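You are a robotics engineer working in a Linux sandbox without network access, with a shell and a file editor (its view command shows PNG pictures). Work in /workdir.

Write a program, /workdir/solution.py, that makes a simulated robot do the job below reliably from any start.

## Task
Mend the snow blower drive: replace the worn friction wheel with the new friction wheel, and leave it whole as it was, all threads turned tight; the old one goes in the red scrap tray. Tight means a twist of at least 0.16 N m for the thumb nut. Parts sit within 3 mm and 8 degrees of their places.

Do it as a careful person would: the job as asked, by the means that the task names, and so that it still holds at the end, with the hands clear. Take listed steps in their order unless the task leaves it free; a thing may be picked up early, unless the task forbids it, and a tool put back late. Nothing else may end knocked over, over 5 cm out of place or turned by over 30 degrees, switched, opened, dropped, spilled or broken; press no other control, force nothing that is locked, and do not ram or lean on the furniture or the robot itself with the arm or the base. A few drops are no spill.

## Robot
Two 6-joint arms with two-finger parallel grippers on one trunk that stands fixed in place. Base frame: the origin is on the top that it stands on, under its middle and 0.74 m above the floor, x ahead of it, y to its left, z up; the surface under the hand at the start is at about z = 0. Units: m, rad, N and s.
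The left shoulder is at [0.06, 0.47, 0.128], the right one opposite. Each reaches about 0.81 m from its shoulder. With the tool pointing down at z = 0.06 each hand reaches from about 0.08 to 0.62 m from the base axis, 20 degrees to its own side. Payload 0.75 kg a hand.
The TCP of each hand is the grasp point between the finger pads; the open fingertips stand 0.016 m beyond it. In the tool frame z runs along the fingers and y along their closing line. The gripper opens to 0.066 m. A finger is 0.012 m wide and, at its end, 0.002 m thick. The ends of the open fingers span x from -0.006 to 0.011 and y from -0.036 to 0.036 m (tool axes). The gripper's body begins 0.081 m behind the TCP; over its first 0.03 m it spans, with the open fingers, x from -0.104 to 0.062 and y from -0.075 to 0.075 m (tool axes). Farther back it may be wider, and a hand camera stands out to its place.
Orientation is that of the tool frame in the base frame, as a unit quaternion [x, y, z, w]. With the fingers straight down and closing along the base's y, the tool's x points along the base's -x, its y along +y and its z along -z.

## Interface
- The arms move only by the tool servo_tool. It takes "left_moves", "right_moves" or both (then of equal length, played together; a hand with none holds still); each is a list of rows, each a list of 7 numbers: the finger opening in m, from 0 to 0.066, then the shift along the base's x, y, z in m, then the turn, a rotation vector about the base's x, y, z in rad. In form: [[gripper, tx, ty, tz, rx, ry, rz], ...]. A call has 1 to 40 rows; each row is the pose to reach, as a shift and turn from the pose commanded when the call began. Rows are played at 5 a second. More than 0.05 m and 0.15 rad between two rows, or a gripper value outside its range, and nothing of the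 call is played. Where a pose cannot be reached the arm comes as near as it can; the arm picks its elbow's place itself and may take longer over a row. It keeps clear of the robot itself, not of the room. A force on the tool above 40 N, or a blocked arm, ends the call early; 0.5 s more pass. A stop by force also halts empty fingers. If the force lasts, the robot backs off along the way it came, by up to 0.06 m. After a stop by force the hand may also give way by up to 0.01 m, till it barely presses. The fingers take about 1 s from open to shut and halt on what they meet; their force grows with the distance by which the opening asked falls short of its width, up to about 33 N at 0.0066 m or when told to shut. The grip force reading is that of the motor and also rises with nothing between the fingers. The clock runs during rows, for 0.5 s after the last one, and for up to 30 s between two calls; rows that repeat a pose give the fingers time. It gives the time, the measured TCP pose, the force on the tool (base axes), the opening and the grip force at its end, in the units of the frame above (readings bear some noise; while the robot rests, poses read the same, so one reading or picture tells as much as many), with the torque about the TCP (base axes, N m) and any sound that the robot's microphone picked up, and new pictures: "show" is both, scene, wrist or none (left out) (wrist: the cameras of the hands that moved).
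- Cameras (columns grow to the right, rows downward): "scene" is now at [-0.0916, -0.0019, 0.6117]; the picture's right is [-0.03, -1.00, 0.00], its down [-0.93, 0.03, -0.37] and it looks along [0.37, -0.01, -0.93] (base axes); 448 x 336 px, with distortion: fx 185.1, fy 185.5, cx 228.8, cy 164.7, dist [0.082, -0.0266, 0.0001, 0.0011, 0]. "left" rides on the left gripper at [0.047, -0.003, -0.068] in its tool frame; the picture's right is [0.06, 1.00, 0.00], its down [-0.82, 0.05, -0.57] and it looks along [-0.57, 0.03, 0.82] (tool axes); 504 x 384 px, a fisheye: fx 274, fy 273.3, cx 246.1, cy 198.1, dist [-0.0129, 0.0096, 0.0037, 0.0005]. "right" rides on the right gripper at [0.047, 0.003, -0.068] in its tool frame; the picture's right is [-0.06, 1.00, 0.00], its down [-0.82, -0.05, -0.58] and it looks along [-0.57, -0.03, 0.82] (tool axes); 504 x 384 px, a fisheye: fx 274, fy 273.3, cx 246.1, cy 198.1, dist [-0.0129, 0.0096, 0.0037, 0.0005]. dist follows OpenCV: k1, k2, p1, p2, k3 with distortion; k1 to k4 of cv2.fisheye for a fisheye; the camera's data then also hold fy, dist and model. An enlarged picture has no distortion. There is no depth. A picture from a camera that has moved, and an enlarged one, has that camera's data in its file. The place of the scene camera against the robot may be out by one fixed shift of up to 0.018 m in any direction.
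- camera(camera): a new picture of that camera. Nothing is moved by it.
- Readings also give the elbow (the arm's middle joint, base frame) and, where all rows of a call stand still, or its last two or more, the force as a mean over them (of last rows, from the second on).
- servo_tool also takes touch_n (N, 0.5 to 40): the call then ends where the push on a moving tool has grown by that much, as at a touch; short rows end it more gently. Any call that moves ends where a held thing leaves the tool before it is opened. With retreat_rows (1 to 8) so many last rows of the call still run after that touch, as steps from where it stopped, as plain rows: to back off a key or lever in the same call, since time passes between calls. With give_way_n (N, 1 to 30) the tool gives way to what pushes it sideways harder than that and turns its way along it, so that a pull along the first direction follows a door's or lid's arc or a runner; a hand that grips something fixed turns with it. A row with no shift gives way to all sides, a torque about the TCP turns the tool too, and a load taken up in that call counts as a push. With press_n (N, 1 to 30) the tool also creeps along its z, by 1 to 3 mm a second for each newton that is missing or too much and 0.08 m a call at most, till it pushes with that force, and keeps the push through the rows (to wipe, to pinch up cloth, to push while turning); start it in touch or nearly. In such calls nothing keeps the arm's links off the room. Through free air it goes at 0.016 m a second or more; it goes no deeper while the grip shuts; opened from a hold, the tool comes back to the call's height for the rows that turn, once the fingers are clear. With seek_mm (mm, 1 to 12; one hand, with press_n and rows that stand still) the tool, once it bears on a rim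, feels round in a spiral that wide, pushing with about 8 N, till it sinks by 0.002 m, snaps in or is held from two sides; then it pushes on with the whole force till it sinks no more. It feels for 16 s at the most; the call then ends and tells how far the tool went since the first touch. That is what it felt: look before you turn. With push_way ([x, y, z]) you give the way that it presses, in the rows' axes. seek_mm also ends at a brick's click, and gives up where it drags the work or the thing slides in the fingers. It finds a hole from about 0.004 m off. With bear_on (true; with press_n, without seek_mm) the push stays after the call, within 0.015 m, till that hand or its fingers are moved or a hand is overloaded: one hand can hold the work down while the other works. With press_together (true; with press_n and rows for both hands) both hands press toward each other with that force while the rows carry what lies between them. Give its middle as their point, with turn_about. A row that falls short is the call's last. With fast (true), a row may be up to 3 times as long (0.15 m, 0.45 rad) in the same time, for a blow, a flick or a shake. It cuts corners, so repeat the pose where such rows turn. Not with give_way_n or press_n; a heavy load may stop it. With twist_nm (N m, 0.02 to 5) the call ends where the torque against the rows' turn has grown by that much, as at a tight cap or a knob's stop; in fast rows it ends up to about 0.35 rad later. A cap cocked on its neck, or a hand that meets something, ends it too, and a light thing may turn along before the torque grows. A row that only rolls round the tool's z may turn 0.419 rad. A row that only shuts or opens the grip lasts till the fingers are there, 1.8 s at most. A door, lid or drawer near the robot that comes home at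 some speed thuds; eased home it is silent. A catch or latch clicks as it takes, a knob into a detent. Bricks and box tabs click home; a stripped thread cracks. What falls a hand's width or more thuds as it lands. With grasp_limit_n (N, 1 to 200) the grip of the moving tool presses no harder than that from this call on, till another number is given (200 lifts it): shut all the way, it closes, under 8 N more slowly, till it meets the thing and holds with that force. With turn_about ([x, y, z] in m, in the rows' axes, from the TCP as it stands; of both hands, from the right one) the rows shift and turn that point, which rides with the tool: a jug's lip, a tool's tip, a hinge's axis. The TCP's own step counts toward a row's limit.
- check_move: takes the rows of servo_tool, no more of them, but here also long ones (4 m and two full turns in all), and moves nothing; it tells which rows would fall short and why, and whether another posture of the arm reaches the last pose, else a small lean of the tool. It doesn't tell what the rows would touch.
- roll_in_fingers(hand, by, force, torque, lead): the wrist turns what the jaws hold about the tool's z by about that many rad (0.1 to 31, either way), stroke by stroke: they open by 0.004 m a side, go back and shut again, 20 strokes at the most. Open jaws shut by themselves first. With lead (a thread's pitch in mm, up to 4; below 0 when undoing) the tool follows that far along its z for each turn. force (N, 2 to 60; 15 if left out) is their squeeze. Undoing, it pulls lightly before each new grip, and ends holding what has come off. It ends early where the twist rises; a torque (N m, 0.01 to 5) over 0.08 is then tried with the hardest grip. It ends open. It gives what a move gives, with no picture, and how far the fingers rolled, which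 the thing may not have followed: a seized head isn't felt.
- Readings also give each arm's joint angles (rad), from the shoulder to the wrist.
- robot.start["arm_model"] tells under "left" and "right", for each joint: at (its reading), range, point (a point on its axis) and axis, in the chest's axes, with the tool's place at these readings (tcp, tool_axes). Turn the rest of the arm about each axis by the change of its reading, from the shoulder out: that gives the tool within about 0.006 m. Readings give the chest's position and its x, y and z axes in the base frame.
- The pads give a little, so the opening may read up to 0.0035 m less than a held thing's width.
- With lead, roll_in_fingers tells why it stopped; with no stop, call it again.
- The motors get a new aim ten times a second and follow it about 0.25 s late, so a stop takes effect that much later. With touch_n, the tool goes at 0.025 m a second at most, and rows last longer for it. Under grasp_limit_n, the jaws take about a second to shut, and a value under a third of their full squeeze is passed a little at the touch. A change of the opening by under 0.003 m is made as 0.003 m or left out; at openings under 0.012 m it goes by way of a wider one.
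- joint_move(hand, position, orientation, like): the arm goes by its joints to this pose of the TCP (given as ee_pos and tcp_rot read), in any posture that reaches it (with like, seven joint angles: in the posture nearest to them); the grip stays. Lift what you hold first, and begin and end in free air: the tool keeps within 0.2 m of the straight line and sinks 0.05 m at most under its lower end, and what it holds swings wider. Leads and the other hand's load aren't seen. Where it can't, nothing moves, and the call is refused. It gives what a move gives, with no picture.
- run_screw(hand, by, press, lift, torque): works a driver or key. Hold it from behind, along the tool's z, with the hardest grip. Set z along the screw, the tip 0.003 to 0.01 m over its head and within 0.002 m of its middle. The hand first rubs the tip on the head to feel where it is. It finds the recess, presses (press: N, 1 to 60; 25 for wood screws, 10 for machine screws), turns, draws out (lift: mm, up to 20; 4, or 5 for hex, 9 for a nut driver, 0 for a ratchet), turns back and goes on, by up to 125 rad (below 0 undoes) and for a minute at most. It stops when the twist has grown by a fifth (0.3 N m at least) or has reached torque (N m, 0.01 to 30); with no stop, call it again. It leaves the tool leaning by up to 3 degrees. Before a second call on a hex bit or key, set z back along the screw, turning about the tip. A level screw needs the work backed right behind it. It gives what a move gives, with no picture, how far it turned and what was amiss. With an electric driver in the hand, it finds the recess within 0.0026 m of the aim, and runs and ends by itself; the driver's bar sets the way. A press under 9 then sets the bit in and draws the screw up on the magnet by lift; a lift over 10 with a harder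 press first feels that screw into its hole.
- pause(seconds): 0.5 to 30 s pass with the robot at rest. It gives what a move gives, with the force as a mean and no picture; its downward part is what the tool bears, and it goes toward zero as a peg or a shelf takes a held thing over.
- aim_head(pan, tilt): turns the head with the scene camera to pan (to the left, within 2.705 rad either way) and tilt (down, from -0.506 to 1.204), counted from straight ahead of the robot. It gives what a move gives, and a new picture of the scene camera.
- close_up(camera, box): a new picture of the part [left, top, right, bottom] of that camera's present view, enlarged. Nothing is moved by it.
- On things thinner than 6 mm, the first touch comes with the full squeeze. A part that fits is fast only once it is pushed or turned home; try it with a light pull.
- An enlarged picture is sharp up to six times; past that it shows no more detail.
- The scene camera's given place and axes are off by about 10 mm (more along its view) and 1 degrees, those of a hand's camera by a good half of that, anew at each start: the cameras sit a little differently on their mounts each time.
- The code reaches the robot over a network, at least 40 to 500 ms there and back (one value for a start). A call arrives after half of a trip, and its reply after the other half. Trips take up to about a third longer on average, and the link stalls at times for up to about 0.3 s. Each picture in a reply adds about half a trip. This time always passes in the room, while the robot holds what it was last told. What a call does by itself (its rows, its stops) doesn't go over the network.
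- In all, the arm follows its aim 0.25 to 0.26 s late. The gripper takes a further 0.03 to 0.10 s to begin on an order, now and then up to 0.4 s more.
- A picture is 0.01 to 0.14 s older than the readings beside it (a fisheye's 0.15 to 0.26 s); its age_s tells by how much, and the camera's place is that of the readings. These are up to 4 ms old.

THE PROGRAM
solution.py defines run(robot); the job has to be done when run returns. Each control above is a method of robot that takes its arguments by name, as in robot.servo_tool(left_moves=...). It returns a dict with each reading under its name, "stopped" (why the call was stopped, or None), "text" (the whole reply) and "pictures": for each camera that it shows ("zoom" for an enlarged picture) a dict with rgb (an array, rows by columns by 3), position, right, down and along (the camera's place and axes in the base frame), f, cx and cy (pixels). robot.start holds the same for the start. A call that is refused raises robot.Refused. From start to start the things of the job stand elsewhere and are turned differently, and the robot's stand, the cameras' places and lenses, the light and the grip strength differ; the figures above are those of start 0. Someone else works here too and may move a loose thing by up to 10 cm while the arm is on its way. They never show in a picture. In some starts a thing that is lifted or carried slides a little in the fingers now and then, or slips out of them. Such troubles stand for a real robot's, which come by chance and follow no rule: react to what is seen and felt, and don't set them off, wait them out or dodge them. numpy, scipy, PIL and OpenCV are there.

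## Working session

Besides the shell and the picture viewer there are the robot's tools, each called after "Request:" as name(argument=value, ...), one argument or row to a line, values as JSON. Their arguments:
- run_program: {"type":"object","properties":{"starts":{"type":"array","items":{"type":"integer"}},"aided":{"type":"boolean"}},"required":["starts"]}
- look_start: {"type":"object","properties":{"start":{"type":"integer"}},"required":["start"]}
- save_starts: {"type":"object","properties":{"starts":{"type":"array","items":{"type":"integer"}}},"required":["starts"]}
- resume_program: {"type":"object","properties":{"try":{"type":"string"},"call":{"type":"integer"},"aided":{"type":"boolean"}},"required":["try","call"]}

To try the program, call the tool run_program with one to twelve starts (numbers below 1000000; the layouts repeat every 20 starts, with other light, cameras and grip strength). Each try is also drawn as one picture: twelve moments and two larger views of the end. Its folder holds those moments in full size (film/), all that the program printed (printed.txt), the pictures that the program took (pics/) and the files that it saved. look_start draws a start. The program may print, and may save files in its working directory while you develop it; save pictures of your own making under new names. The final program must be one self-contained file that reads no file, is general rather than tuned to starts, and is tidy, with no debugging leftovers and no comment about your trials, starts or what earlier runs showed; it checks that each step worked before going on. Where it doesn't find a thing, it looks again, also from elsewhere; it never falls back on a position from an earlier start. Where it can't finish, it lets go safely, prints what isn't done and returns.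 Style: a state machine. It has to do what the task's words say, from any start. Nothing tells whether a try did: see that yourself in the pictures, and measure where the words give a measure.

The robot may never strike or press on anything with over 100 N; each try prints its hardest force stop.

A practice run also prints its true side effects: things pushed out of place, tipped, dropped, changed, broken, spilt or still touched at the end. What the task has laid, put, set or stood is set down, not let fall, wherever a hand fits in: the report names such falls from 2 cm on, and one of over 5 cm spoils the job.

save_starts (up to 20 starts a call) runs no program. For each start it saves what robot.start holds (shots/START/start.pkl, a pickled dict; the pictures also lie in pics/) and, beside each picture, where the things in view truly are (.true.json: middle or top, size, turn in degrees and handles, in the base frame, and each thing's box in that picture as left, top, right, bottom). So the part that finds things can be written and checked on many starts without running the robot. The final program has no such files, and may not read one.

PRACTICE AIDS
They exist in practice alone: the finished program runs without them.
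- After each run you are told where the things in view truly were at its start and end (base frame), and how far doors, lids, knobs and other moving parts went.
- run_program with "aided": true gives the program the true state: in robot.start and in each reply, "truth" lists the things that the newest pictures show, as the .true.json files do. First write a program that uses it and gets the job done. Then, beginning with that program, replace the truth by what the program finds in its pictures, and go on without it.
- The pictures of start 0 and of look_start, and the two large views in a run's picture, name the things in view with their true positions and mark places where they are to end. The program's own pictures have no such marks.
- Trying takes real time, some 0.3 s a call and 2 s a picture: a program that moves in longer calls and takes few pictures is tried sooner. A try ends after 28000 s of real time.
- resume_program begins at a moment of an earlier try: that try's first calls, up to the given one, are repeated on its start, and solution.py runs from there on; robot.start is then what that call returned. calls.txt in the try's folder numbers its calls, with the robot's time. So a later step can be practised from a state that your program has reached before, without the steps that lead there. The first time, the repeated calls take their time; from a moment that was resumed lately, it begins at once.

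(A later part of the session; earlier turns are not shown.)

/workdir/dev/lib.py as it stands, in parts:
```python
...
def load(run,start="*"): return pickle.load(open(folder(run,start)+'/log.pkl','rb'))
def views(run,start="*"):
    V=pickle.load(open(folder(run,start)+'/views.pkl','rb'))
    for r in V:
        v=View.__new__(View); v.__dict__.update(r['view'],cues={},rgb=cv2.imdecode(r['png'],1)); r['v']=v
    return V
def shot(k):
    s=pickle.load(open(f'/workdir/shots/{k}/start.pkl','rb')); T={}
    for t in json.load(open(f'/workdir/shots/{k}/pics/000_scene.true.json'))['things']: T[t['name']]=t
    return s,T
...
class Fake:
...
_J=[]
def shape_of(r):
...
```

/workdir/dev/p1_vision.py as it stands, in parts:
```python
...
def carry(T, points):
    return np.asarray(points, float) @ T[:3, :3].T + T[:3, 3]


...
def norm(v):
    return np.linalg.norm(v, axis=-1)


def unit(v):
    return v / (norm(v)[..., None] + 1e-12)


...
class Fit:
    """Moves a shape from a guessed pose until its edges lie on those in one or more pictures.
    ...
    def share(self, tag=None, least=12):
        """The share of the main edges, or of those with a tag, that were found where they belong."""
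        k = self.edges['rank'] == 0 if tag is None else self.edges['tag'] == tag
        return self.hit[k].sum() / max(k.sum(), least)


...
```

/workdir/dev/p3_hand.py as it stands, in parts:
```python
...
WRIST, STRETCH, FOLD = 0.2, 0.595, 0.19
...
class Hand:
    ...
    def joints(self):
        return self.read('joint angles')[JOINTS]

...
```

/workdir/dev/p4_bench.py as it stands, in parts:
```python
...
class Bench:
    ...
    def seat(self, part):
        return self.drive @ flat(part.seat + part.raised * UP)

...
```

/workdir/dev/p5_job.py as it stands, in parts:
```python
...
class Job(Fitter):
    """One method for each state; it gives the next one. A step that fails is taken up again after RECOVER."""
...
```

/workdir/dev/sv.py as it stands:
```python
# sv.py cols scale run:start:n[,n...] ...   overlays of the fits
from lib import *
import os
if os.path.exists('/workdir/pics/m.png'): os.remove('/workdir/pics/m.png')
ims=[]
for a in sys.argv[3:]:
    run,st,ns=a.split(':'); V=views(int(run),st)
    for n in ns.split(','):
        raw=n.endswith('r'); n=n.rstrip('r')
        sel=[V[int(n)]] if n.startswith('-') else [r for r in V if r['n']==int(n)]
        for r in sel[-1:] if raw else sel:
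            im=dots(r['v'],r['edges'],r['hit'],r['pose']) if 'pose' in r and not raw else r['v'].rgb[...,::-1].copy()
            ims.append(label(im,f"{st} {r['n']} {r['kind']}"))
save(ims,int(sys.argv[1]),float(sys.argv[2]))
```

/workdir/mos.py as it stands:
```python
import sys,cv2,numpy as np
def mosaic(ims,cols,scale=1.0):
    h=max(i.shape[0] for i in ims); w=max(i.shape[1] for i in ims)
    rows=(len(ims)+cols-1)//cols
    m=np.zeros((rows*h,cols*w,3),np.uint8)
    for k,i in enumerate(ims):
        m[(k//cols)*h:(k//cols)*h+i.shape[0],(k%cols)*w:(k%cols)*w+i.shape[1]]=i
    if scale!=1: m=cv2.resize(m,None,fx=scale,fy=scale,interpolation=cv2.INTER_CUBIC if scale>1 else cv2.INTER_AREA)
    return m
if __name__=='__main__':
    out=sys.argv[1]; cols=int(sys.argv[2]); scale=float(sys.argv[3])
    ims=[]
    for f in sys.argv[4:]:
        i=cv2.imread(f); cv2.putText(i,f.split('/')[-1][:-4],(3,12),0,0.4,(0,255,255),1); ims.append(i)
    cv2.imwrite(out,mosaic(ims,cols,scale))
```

Request:
run_program(
  starts=[13,15,17,18,19],
  aided=true,
)

```text
start 13: the program ran to its end; ended at 1549 s after 892 calls; force stops 0; side effects: none; picture: runs/027_start13/film.png
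truly, at the start (base frame, m): new friction wheel middle [0.235, -0.223, 0.012], turned -36.0 degrees; clamp plate middle [0.29, 0.05, 0.061], turned -90.0 degrees; thumb nut middle [0.34, 0.05, 0.073], turned -90.0 degrees; thumb nut middle [0.265, 0.093, 0.073], turned -90.0 degrees; thumb nut middle [0.265, 0.007, 0.073], turned -90.0 degrees; ball bearing middle [0.29, 0.05, 0.111], turned -90.0 degrees; worn friction wheel middle [0.29, 0.05, 0.062], turned -90.0 degrees; scrap top [0.28, 0.32, 0.004], turned -90.0 degrees; red scrap tray middle [0.28, 0.32, 0.013], turned -90.0 degrees; leaflet middle [0.532, 0.342, 0.133], turned -80.0 degrees
truly, at the end (base frame, m): new friction wheel middle [0.29, 0.05, 0.062], turned 151.0 degrees; clamp plate middle [0.29, 0.05, 0.061], turned -90.0 degrees; thumb nut middle [0.34, 0.05, 0.073], turned 66.0 degrees; thumb nut middle [0.265, 0.093, 0.073], turned -129.0 degrees; thumb nut middle [0.265, 0.007, 0.073], turned -116.0 degrees; ball bearing middle [0.29, 0.05, 0.111], turned -90.0 degrees; worn friction wheel middle [0.28, 0.318, 0.016], turned -112.0 degrees; scrap top [0.28, 0.32, 0.004], turned -90.0 degrees; red scrap tray middle [0.28, 0.32, 0.013], turned -90.0 degrees; leaflet middle [0.532, 0.342, 0.133], turned -80.0 degrees
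0:SURVEY 29:PULL_BEARIN 68:UNDO_NUTS 161:UNDO_NUTS 237:UNDO_NUTS 320:UNDO_NUTS 320:LIFT_PLATE 358:SCRAP_WHEEL 398:SCRAP_WHEEL 398:FIT_WHEEL 464:FIT_PLATE 506:SCREW_NUTS 549:SCREW_NUTS 619:SCREW_NUTS 659:SCREW_NUTS 720:SCREW_NUTS 763:SCREW_NUTS 826:SCREW_NUTS 826:FIT_BEARING 861:PUSH_BEARIN 887:INSPECT wall 575

start 15: the program ran to its end; ended at 1804 s after 854 calls; force stops 0; side effects: none; picture: runs/027_start15/film.png
truly, at the start (base frame, m): new friction wheel middle [0.137, -0.295, 0.012], turned -136.0 degrees; clamp plate middle [0.29, 0.05, 0.061], turned -90.0 degrees; thumb nut middle [0.34, 0.05, 0.073], turned -90.0 degrees; thumb nut middle [0.265, 0.093, 0.073], turned -90.0 degrees; thumb nut middle [0.265, 0.007, 0.073], turned -90.0 degrees; ball bearing middle [0.29, 0.05, 0.111], turned -90.0 degrees; worn friction wheel middle [0.29, 0.05, 0.062], turned -90.0 degrees; scrap top [0.28, 0.32, 0.004], turned -90.0 degrees; red scrap tray middle [0.28, 0.32, 0.013], turned -90.0 degrees; leaflet middle [0.511, 0.388, 0.133], turned -93.0 degrees
truly, at the end (base frame, m): new friction wheel middle [0.29, 0.049, 0.062], turned 30.0 degrees; clamp plate middle [0.29, 0.049, 0.061], turned -90.0 degrees; thumb nut middle [0.34, 0.05, 0.073], turned 40.0 degrees; thumb nut middle [0.265, 0.093, 0.073], turned -127.0 degrees; thumb nut middle [0.265, 0.007, 0.073], turned -103.0 degrees; ball bearing middle [0.29, 0.05, 0.111], turned -91.0 degrees; worn friction wheel middle [0.282, 0.321, 0.016], turned -50.0 degrees; scrap top [0.28, 0.32, 0.004], turned -90.0 degrees; leaflet middle [0.511, 0.388, 0.133], turned -93.0 degrees; red scrap tray middle [0.28, 0.32, 0.013], turned -90.0 degrees
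0:SURVEY 28:PULL_BEARIN 63:UNDO_NUTS 153:UNDO_NUTS 232:UNDO_NUTS 316:UNDO_NUTS 316:LIFT_PLATE 353:SCRAP_WHEEL 389:SCRAP_WHEEL 389:FIT_WHEEL 449:FIT_PLATE 488:SCREW_NUTS 531:SCREW_NUTS 601:SCREW_NUTS 636:SCREW_NUTS 696:SCREW_NUTS 732:SCREW_NUTS 794:SCREW_NUTS 794:FIT_BEARING 831:PUSH_BEARIN 849:INSPECT wall 621

start 17: the program ran to its end; ended at 1650 s after 856 calls; force stops 0; side effects: none; picture: runs/027_start17/film.png
truly, at the start (base frame, m): new friction wheel middle [0.209, -0.265, 0.012], turned 104.0 degrees; clamp plate middle [0.19, -0.05, 0.061], turned -90.0 degrees; thumb nut middle [0.24, -0.05, 0.073], turned -90.0 degrees; thumb nut middle [0.165, -0.007, 0.073], turned -90.0 degrees; thumb nut middle [0.165, -0.093, 0.073], turned -90.0 degrees; ball bearing middle [0.19, -0.05, 0.111], turned -90.0 degrees; worn friction wheel middle [0.19, -0.05, 0.062], turned -90.0 degrees; scrap top [0.18, 0.22, 0.004], turned -90.0 degrees; leaflet middle [0.391, 0.236, 0.133], turned -91.0 degrees; red scrap tray middle [0.18, 0.22, 0.013], turned -90.0 degrees
truly, at the end (base frame, m): new friction wheel middle [0.19, -0.05, 0.062], turned 149.0 degrees; clamp plate middle [0.19, -0.05, 0.061], turned -91.0 degrees; thumb nut middle [0.24, -0.05, 0.073], turned 83.0 degrees; thumb nut middle [0.165, -0.007, 0.073], turned -99.0 degrees; thumb nut middle [0.165, -0.093, 0.073], turned -145.0 degrees; ball bearing middle [0.19, -0.05, 0.111], turned -90.0 degrees; worn friction wheel middle [0.176, 0.217, 0.016], turned -122.0 degrees; scrap top [0.18, 0.22, 0.004], turned -90.0 degrees; leaflet middle [0.391, 0.236, 0.133], turned -91.0 degrees; red scrap tray middle [0.18, 0.22, 0.013], turned -90.0 degrees
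0:SURVEY 28:PULL_BEARIN 63:UNDO_NUTS 151:UNDO_NUTS 232:UNDO_NUTS 310:UNDO_NUTS 310:LIFT_PLATE 344:SCRAP_WHEEL 387:SCRAP_WHEEL 387:FIT_WHEEL 441:FIT_PLATE 485:SCREW_NUTS 516:SCREW_NUTS 580:SCREW_NUTS 627:SCREW_NUTS 686:SCREW_NUTS 728:SCREW_NUTS 788:SCREW_NUTS 788:FIT_BEARING 821:PUSH_BEARIN 850:INSPECT wall 587

start 18: the program ran to its end; ended at 1651 s after 921 calls; force stops 0; side effects: none; picture: runs/027_start18/film.png
truly, at the start (base frame, m): new friction wheel middle [0.092, -0.259, 0.012], turned 146.0 degrees; clamp plate middle [0.24, 0.0, 0.061], turned -90.0 degrees; thumb nut middle [0.29, 0.0, 0.073], turned -90.0 degrees; thumb nut middle [0.215, 0.043, 0.073], turned -90.0 degrees; thumb nut middle [0.215, -0.043, 0.073], turned -90.0 degrees; ball bearing middle [0.24, 0.0, 0.111], turned -90.0 degrees; worn friction wheel middle [0.24, 0.0, 0.062], turned -90.0 degrees; scrap top [0.23, 0.27, 0.004], turned -90.0 degrees; leaflet middle [0.481, 0.314, 0.133], turned -88.0 degrees; red scrap tray middle [0.23, 0.27, 0.013], turned -90.0 degrees
truly, at the end (base frame, m): new friction wheel middle [0.239, 0.0, 0.062], turned 29.0 degrees; clamp plate middle [0.239, 0.0, 0.061], turned -90.0 degrees; thumb nut middle [0.29, 0.0, 0.073], turned 126.0 degrees; thumb nut middle [0.215, 0.043, 0.073], turned -80.0 degrees; thumb nut middle [0.215, -0.043, 0.073], turned -117.0 degrees; ball bearing middle [0.24, 0.0, 0.111], turned -92.0 degrees; worn friction wheel middle [0.229, 0.27, 0.016], turned -109.0 degrees; scrap top [0.23, 0.27, 0.004], turned -90.0 degrees; leaflet middle [0.481, 0.314, 0.133], turned -88.0 degrees; red scrap tray middle [0.23, 0.27, 0.013], turned -90.0 degrees
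While trying to pull the bearing off: the bearing does not lie in the fingers as it should.
    44 see_held:1141 < lift_off:1188 < take:1268 < take_off:1517 < pull_bearing:1520 < run:1492 F[-0.7,-2.7,-1.1] T[0.03,0.0,0.02] w40.0  
While trying to recover: the bearing slipped out of the fingers.
    45 servo:588 < grip:706 < recover:1589 < run:1492 F[-1.7,-2.7,-0.9] T[0.04,-0.06,-0.01] w0.0 row 1 (right hand): the held thing left the tool 
While trying to put the new wheel on: the new wheel slipped out of the fingers.
    428 servo:588 < move:619 < rise:643 < fetch:1259 < take:1266 < mount_disc:1310 < fit_wheel:1550 < run:1492 F[0.0,0.2,-2.3] T[-0.01,0.04,0.01] w0.0 row 5 (right hand): the held thing left the tool 
While trying to screw the thumb nuts on tight: the thumb nut slipped out of the fingers.
    539 servo:588 < move:619 < rise:643 < fetch:1259 < place_nut:1406 < screw_nuts:1561 < run:1492 F[0.5,1.4,-1.5] T[-0.01,0.02,0.02] w0.0 row 5 (right hand): the held thing left the tool 
0:SURVEY 31:PULL_BEARIN 44:RECOVER 45:RECOVER 49:PULL_BEARIN 78:UNDO_NUTS 166:UNDO_NUTS 257:UNDO_NUTS 335:UNDO_NUTS 335:LIFT_PLATE 367:SCRAP_WHEEL 404:SCRAP_WHEEL 404:FIT_WHEEL 428:RECOVER 433:FIT_WHEEL 483:FIT_PLATE 526:SCREW_NUTS 539:RECOVER 544:SCREW_NUTS 580:SCREW_NUTS 645:SCREW_NUTS 682:SCREW_NUTS 762:SCREW_NUTS 799:SCREW_NUTS 859:SCREW_NUTS 859:FIT_BEARING 895:PUSH_BEARIN 915:INSPECT wall 612

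start 19: the program ran to its end; ended at 1434 s after 821 calls; force stops 0; side effects: none; picture: runs/027_start19/film.png
truly, at the start (base frame, m): new friction wheel middle [0.095, -0.174, 0.012], turned -64.0 degrees; clamp plate middle [0.24, -0.1, 0.061], turned -90.0 degrees; thumb nut middle [0.29, -0.1, 0.073], turned -90.0 degrees; thumb nut middle [0.215, -0.057, 0.073], turned -90.0 degrees; thumb nut middle [0.215, -0.143, 0.073], turned -90.0 degrees; ball bearing middle [0.24, -0.1, 0.111], turned -90.0 degrees; worn friction wheel middle [0.24, -0.1, 0.062], turned -90.0 degrees; scrap top [0.23, 0.17, 0.004], turned -90.0 degrees; leaflet middle [0.496, 0.142, 0.133], turned -90.0 degrees; red scrap tray middle [0.23, 0.17, 0.013], turned -90.0 degrees
truly, at the end (base frame, m): new friction wheel middle [0.24, -0.1, 0.062], turned 30.0 degrees; clamp plate middle [0.24, -0.101, 0.061], turned -90.0 degrees; thumb nut middle [0.29, -0.1, 0.073], turned -128.0 degrees; thumb nut middle [0.215, -0.057, 0.073], turned -169.0 degrees; thumb nut middle [0.215, -0.143, 0.073], turned -116.0 degrees; ball bearing middle [0.24, -0.1, 0.111], turned -101.0 degrees; worn friction wheel middle [0.23, 0.168, 0.016], turned 99.0 degrees; scrap top [0.23, 0.17, 0.004], turned -90.0 degrees; red scrap tray middle [0.23, 0.17, 0.013], turned -90.0 degrees; leaflet middle [0.496, 0.142, 0.133], turned -90.0 degrees
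0:SURVEY 27:PULL_BEARIN 61:UNDO_NUTS 147:UNDO_NUTS 229:UNDO_NUTS 310:UNDO_NUTS 310:LIFT_PLATE 344:SCRAP_WHEEL 387:SCRAP_WHEEL 387:FIT_WHEEL 441:FIT_PLATE 476:SCREW_NUTS 508:SCREW_NUTS 570:SCREW_NUTS 607:SCREW_NUTS 667:SCREW_NUTS 703:SCREW_NUTS 765:SCREW_NUTS 765:FIT_BEARING 799:PUSH_BEARIN 816:INSPECT wall 541
```

```bash
cd /workdir/runs/027_start18; awk '$1>=31 && $1<=52' notes.txt | cut -c1-260; echo; awk '$1>=420 && $1<=436' notes.txt | cut -c1-260; echo;  awk '$1>=532 && $1<=546' notes.txt | cut -c1-260; sed -n 38,47p calls.txt | cut -c1-200; cd /workdir/dev; python3 sv.py 3 1 27:18:38,44,49; cat ../runs/027_start18/printed.txt | tail -5 | cut -c1-200
```

```text
31 state === PULL_BEARING t=48 wall=30
31 plan bearing right lean 0 cost 1.0 hd 50->50 end [0.36,-0.125,0.0]
35 drive r 1.00 bearing:1.00 foot:0.90 nut:1.00 plate:1.00 post:0.88 shaft:0.75 x[-0.1,0.1,-0.3,0.0,0.1,0.1] err[-0.6,-0.4,-0.6,0.8,-1.3,0.8] z154 hd50
37 drive r 1.00 bearing:1.00 foot:0.85 nut:1.00 plate:1.00 post:0.76 shaft:0.62 x[0.2,-0.1,-0.1,-0.0,0.0,-0.1] err[-0.5,-0.5,-0.3,0.8,-1.4,0.7] z144 hd50
42 clasp bearing [241.1,-2.9,120.1] F[1.8,3.0,2.4] T[-0.12,0.03,-0.07] w38.9   [([0.24, 0.0, 0.111], -90.0, 0)]
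44 held r 0.06 bearing:0.05 x[0.4,0.1,0.1,0.0,-0.2,0.0] pad[1.0,0.1,-0.8] axis[0.2,0.0]
44 held r 0.35 bearing:0.24 x[4.1,-2.2,3.4,-0.6,-3.0,-0.1] pad[4.7,-2.2,2.6] axis[3.0,-0.6]
44 trouble the bearing does not lie in the fingers as it should
44 trouble [('new frict', [0.092, -0.259, 0.012], 0), ('clamp pla', [0.24, 0.0, 0.061], 0), ('thumb nut', [0.29, 0.0, 0.073], 0), ('thumb nut', [0.215, 0.043, 0.073], 0), ('thumb nut', [0.215, -0.043, 0.073], 0), ('ball bear', [0.241, 0.0, 0.12], 14), ('worn f
44 state === RECOVER t=68 wall=39
45 trouble the bearing slipped out of the fingers
45 trouble [('new frict', [0.092, -0.259, 0.012], 0), ('clamp pla', [0.24, 0.0, 0.061], 0), ('thumb nut', [0.29, 0.0, 0.073], 0), ('thumb nut', [0.215, 0.043, 0.073], 0), ('thumb nut', [0.215, -0.043, 0.073], 0), ('ball bear', [0.241, 0.0, 0.12], 14), ('worn f
45 state === RECOVER t=69 wall=39
49 see r 0.76 bearing:0.69 x[0.4,-0.3,-2.0,-0.7,2.1,-0.0] at[240.0,-4.7,113.0] yaw0.0 [([0.241, 0.0, 0.12], -89.0, 14)]
49 state === PULL_BEARING t=74 wall=41
49 plan bearing right lean 0 cost 1.0 hd 50->50 end [0.36,-0.125,0.0]
51 drive r 0.93 bearing:0.63 foot:0.85 nut:1.00 plate:1.00 post:0.90 shaft:0.78 x[0.8,-0.1,-0.0,-0.1,0.4,-0.2] err[-0.5,-0.5,-0.3,0.8,-1.4,0.7] z158 hd50

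420 see r 1.00 hub:1.00 new:1.00 tyre:1.00 x[2.4,-0.7,0.0,0.1,-0.6,-0.0] at[93.4,-263.4,0.0] yaw-4.3 [([0.092, -0.259, 0.012], 146.0, 0)]
420 holes r 1.00 hub:1.00 new:1.00 tyre:1.00 x[-0.0,0.0,0.0,-0.0,-0.0,-0.0] at[93.4,-263.4,0.0] yaw-4.3 [([0.092, -0.259, 0.012], 146.0, 0)]
422 see r 0.97 hub:0.78 new:0.96 tyre:1.00 x[0.5,-0.5,-0.1,-0.1,-0.4,0.0] at[92.9,-264.1,-0.1] yaw-4.3 [([0.092, -0.259, 0.012], 146.0, 0)]
422 holes r 0.95 hub:0.81 new:0.93 tyre:1.00 x[-0.0,-0.1,0.0,0.0,-0.0,0.0] at[92.9,-264.1,-0.1] yaw-5.8 [([0.092, -0.259, 0.012], 146.0, 0)]
427 clasp new wheel [92.9,-264.1,24.9] F[0.2,-0.9,2.3] T[0.4,-0.21,0.05] w39.2   [([0.092, -0.26, 0.012], 146.0, 0)]
428 trouble the new wheel slipped out of the fingers
428 trouble [('new frict', [0.092, -0.262, 0.012], 0), ('clamp pla', [0.46, -0.194, 0.008], 0), ('thumb nut', [0.198, -0.168, 0.017], 0), ('thumb nut', [0.28, -0.168, 0.017], 0), ('thumb nut', [0.345, -0.198, 0.017], 0), ('ball bear', [0.362, -0.12, 0.006], 0)
428 state === RECOVER t=772 wall=296
433 see r 1.00 hub:1.00 new:1.00 tyre:1.00 x[-1.6,-4.3,0.6,0.1,-0.3,0.0] at[90.9,-266.9,0.6] yaw-0.0 [([0.092, -0.262, 0.012], 145.0, 0)]
433 holes r 1.00 hub:1.00 new:1.00 tyre:1.00 x[-0.0,0.0,0.0,-0.0,-0.0,-0.0] at[90.9,-266.9,0.6] yaw-6.0 [([0.092, -0.262, 0.012], 145.0, 0)]
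433 state === FIT_WHEEL t=781 wall=299
433 plan new wheel right lean 6 cost 5.0 hd 20->26 end [0.24,-0.004,0.05]
436 see r 0.99 hub:0.84 new:0.98 tyre:1.00 x[0.3,1.0,0.5,-0.2,0.6,0.0] at[90.4,-266.2,0.5] yaw-6.0 [([0.092, -0.262, 0.012], 145.0, 0)]
436 holes r 0.99 hub:0.86 new:0.98 tyre:1.00 x[0.0,-0.0,0.0,0.1,0.0,0.0] at[90.4,-266.3,0.5] yaw-6.0 [([0.092, -0.262, 0.012], 145.0, 0)]
436 plan new wheel right lean 6 cost 4.7 hd 140->26 end [0.24,-0.004,0.05]

532 see r 1.00 foot:0.67 nut:1.00 post:1.00 x[0.4,0.9,0.8,0.2,-0.1,-0.0] at[197.9,-172.9,0.8] yaw-159.8 [([0.198, -0.168, 0.017], 147.0, 0)]
538 clasp thumb nut [197.9,-172.2,34.9] F[0.1,0.7,3.0] T[0.03,-0.04,0.0] w25.2   [([0.198, -0.167, 0.017], 147.0, 0)]
539 trouble the thumb nut slipped out of the fingers
539 trouble [('new frict', [0.239, 0.0, 0.062], 0), ('clamp pla', [0.239, 0.0, 0.061], 0), ('thumb nut', [0.196, -0.168, 0.017], 0), ('thumb nut', [0.28, -0.168, 0.017], 0), ('thumb nut', [0.345, -0.198, 0.017], 0), ('ball bear', [0.362, -0.12, 0.006], 0), ('w
539 state === RECOVER t=931 wall=362
544 see r 1.00 foot:0.00 nut:1.00 post:1.00 x[-3.2,-1.5,-2.4,-0.0,-0.0,-0.0] at[195.4,-171.6,-2.4] yaw-0.0 [([0.196, -0.168, 0.017], 148.0, 0)]
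544 state === SCREW_NUTS t=938 wall=365
544 plan thumb nut right lean 0 cost 2.3 hd 70->50 end [0.29,-0.004,0.064]
546 see r 1.00 foot:0.25 nut:1.00 post:1.00 x[0.9,-1.0,1.0,-0.1,-0.0,0.0] at[196.1,-172.5,1.0] yaw0.0 [([0.196, -0.168, 0.017], 148.0, 0)]
38 60.2 s servo_tool
39 61.8 s servo_tool
40 63.2 s servo_tool
41 64.7 s servo_tool
42 66.1 s servo_tool
43 67.9 s servo_tool
44 68.1 s camera
45 68.7 s servo_tool
46 70.5 s servo_tool
47 72.1 s servo_tool
While trying to put the new wheel on: the new wheel slipped out of the fingers.
    428 servo:588 < move:619 < rise:643 < fetch:1259 < take:1266 < mount_disc:1310 < fit_wheel:1550 < run:1492 F[0.0,0.2,-2.3] T[-0.01,0.04,0.01] w0.0 row 5 (right hand): the held thing left the tool 
While trying to screw the thumb nuts on tight: the thumb nut slipped out of the fingers.
    539 servo:588 < move:619 < rise:643 < fetch:1259 < place_nut:1406 < screw_nuts:1561 < run:1492 F[0.5,1.4,-1.5] T[-0.01,0.02,0.02] w0.0 row 5 (right hand): the held thing left the tool 
0:SURVEY 31:PULL_BEARIN 44:RECOVER 45:RECOVER 49:PULL_BEARIN 78:UNDO_NUTS 166:UNDO_NUTS 257:UNDO_NUTS 335:UNDO_NUTS 335:LIFT_PLATE 367:SCRAP_WHEEL 404:SCRAP_WHEEL 404:FIT_WHEEL 428:RECOVER 433:FIT_WHE
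```

View /workdir/pics/m.png

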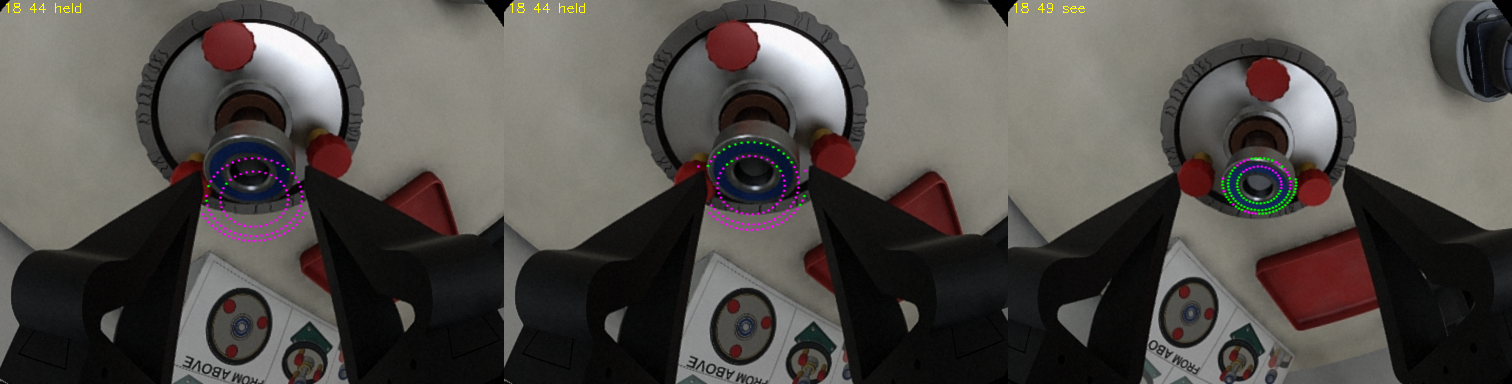

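```bash
cd /workdir/dev; cat > t12.py <<'E'
from lib import *
j=Job(Fake(shot(0)[0])); h=j.hands[0]
print(h.hinges, norm(h.hinges[2]-h.hinges[1]), norm(h.hinges[4]-h.hinges[2]), norm(h.tool_at_zero[:3,3]-h.hinges[4]))
L=load(27,18); res=[]
for n,k,o in L[::7]:
    if 'right_ee_pos' not in o: continue
    h.link.last.update(o); T=h.reading
    w=carry(T,(0,0,-WRIST))-h.shoulder; d=norm(w)
    slope=np.arcsin(w[2]/d)-np.arccos(np.clip(d/0.606,0,1))
    fore=np.r_[np.cos(slope)*unit(w[:2]),np.sin(slope)]
    res.append((np.arccos(fore@T[:3,2]),h.joints[4]))
res=np.array(res); print(res.min(0),res.max(0),np.abs(res[:,0]-res[:,1]).max())
for run,sts in ((27,(13,15,17,18,19)),(24,(1,4,6,7,9,10,11,12,14,16))):
  for st in sts:
    r=views(run,st)[-1]; v=r['v']; shape=shape_of(r); J=_J[0]; J.drive=r['drive']; out=[]
    for p in [J.bearing]+J.nuts:
        f=Fit(v,p.shape,J.seat(p),[0.002,0.002,0.004,0.01,0.01,0.01],others=[(shape,J.drive)])
        out.append('%.2f %s'%(f.share(),np.round((f.pose-J.seat(p))[:3,3]*1e3,1)))
    print(st,r['kind'],*out)
E
python3 t12.py
```

```text
[[ 0.0599 -0.4701  0.08  ]
 [ 0.0599 -0.4701  0.128 ]
 [ 0.0729 -0.4603  0.4335]
 [ 0.2294 -0.3429  0.4751]
 [ 0.3076 -0.2842  0.496 ]
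 [ 0.3062 -0.2854  0.3913]] 0.3059334731604242 0.30000258332221075 0.1997288912501143
[0.8182 0.792 ] [1.8455 1.841 ] 0.026171870002134945Traceback (most recent call last):
  File "/workdir/dev/t12.py", line 15, in <module>
    r=views(run,st)[-1]; v=r['v']; shape=shape_of(r); J=_J[0]; J.drive=r['drive']; out=[]
                                                        ^^
NameError: name '_J' is not defined
```

```bash
cd /workdir/dev; sed -i 's/^from lib import \*/from lib import *; from lib import _J/' t12.py; python3 t12.py | tail -15
```

```text
13 drive 1.00 [-0.4  0.3  0.1] 0.94 [-0.4  0.4  0.4] 1.00 [-0.4  0.2 -0.7] 0.72 [-0.8 -0.5 -1.2]
15 drive 0.00 [ 0.4  0.5 -0.2] 0.81 [ 0.9  0.7 -1.8] 1.00 [ 0.1  0.5 -0.1] 0.96 [ 0.   0.4 -0.5]
17 drive 0.00 [-0.6 -0.  -0.4] 0.94 [-1.1  1.3  1.4] 0.90 [-1.1  0.3 -1.3] 0.71 [-0.9 -0.3 -1.3]
18 drive 1.00 [-0.6  0.5  0.6] 0.97 [-0.5  0.3  0.3] 1.00 [-0.2  0.1 -0.5] 0.90 [-0.7 -0.9 -1.1]
19 drive 0.00 [-0.2 -0.4 -0.4] 0.90 [-0.1 -0.5 -0.5] 1.00 [-0.3 -0.6 -0.8] 1.00 [ 0.  -0.2 -1.7]
1 drive 1.00 [-0.2  0.1  0.2] 0.95 [-0.9  0.3  0.9] 1.00 [-0.2 -0.  -0.7] 0.82 [-0.2  0.1  0.2]
4 drive 0.00 [ 0.3  0.2 -0.3] 0.96 [-0.2  0.4  0.2] 1.00 [ 0.   0.5 -1.3] 0.79 [-0.3 -0.6  0.4]
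6 drive 0.00 [ 0.1 -0.2 -0.2] 0.94 [-0.1 -0.1  0.5] 1.00 [ 0.1 -0.1 -0.8] 0.76 [-0.2 -0.1 -0.2]
7 drive 0.00 [-0.1 -0.2 -0.5] 0.86 [-1.7  0.9  2.2] 1.00 [-0.3 -0.   0.7] 0.67 [-0.7 -0.4 -1. ]
9 drive 1.00 [-0.3 -0.   0.1] 0.96 [-0.9  0.8  2.1] 1.00 [-0.3  0.1 -0.2] 0.95 [-0.5  0.   0.7]
10 drive 1.00 [0.6 0.4 0.3] 0.97 [-0.2  0.5  1. ] 1.00 [ 0.4  0.1 -0.9] 0.86 [0.1 0.1 0.1]
11 drive 1.00 [-0.3 -0.1  0.2] 1.00 [-0.6 -0.2  0.4] 1.00 [-0.2 -0.3  0.5] 1.00 [-0.  -0.  -0.6]
12 drive 0.00 [-0.4 -0.2 -0.4] 0.95 [ 0.  -0.4 -0.8] 1.00 [-0.5  1.  -1.2] 1.00 [-0.4  0.2 -0.6]
14 drive 1.00 [-0.2  0.2  0.4] 1.00 [-0.9 -0.5  0.7] 1.00 [-0.3  0.3 -0.5] 1.00 [-0.1  0.1  0. ]
16 drive 1.00 [-0.1 -0.7  0.5] 1.00 [-0.2 -0.5  1.3] 0.96 [-0.3  0.1  0.3] 1.00 [ 0.1 -0.2 -0.7]
```

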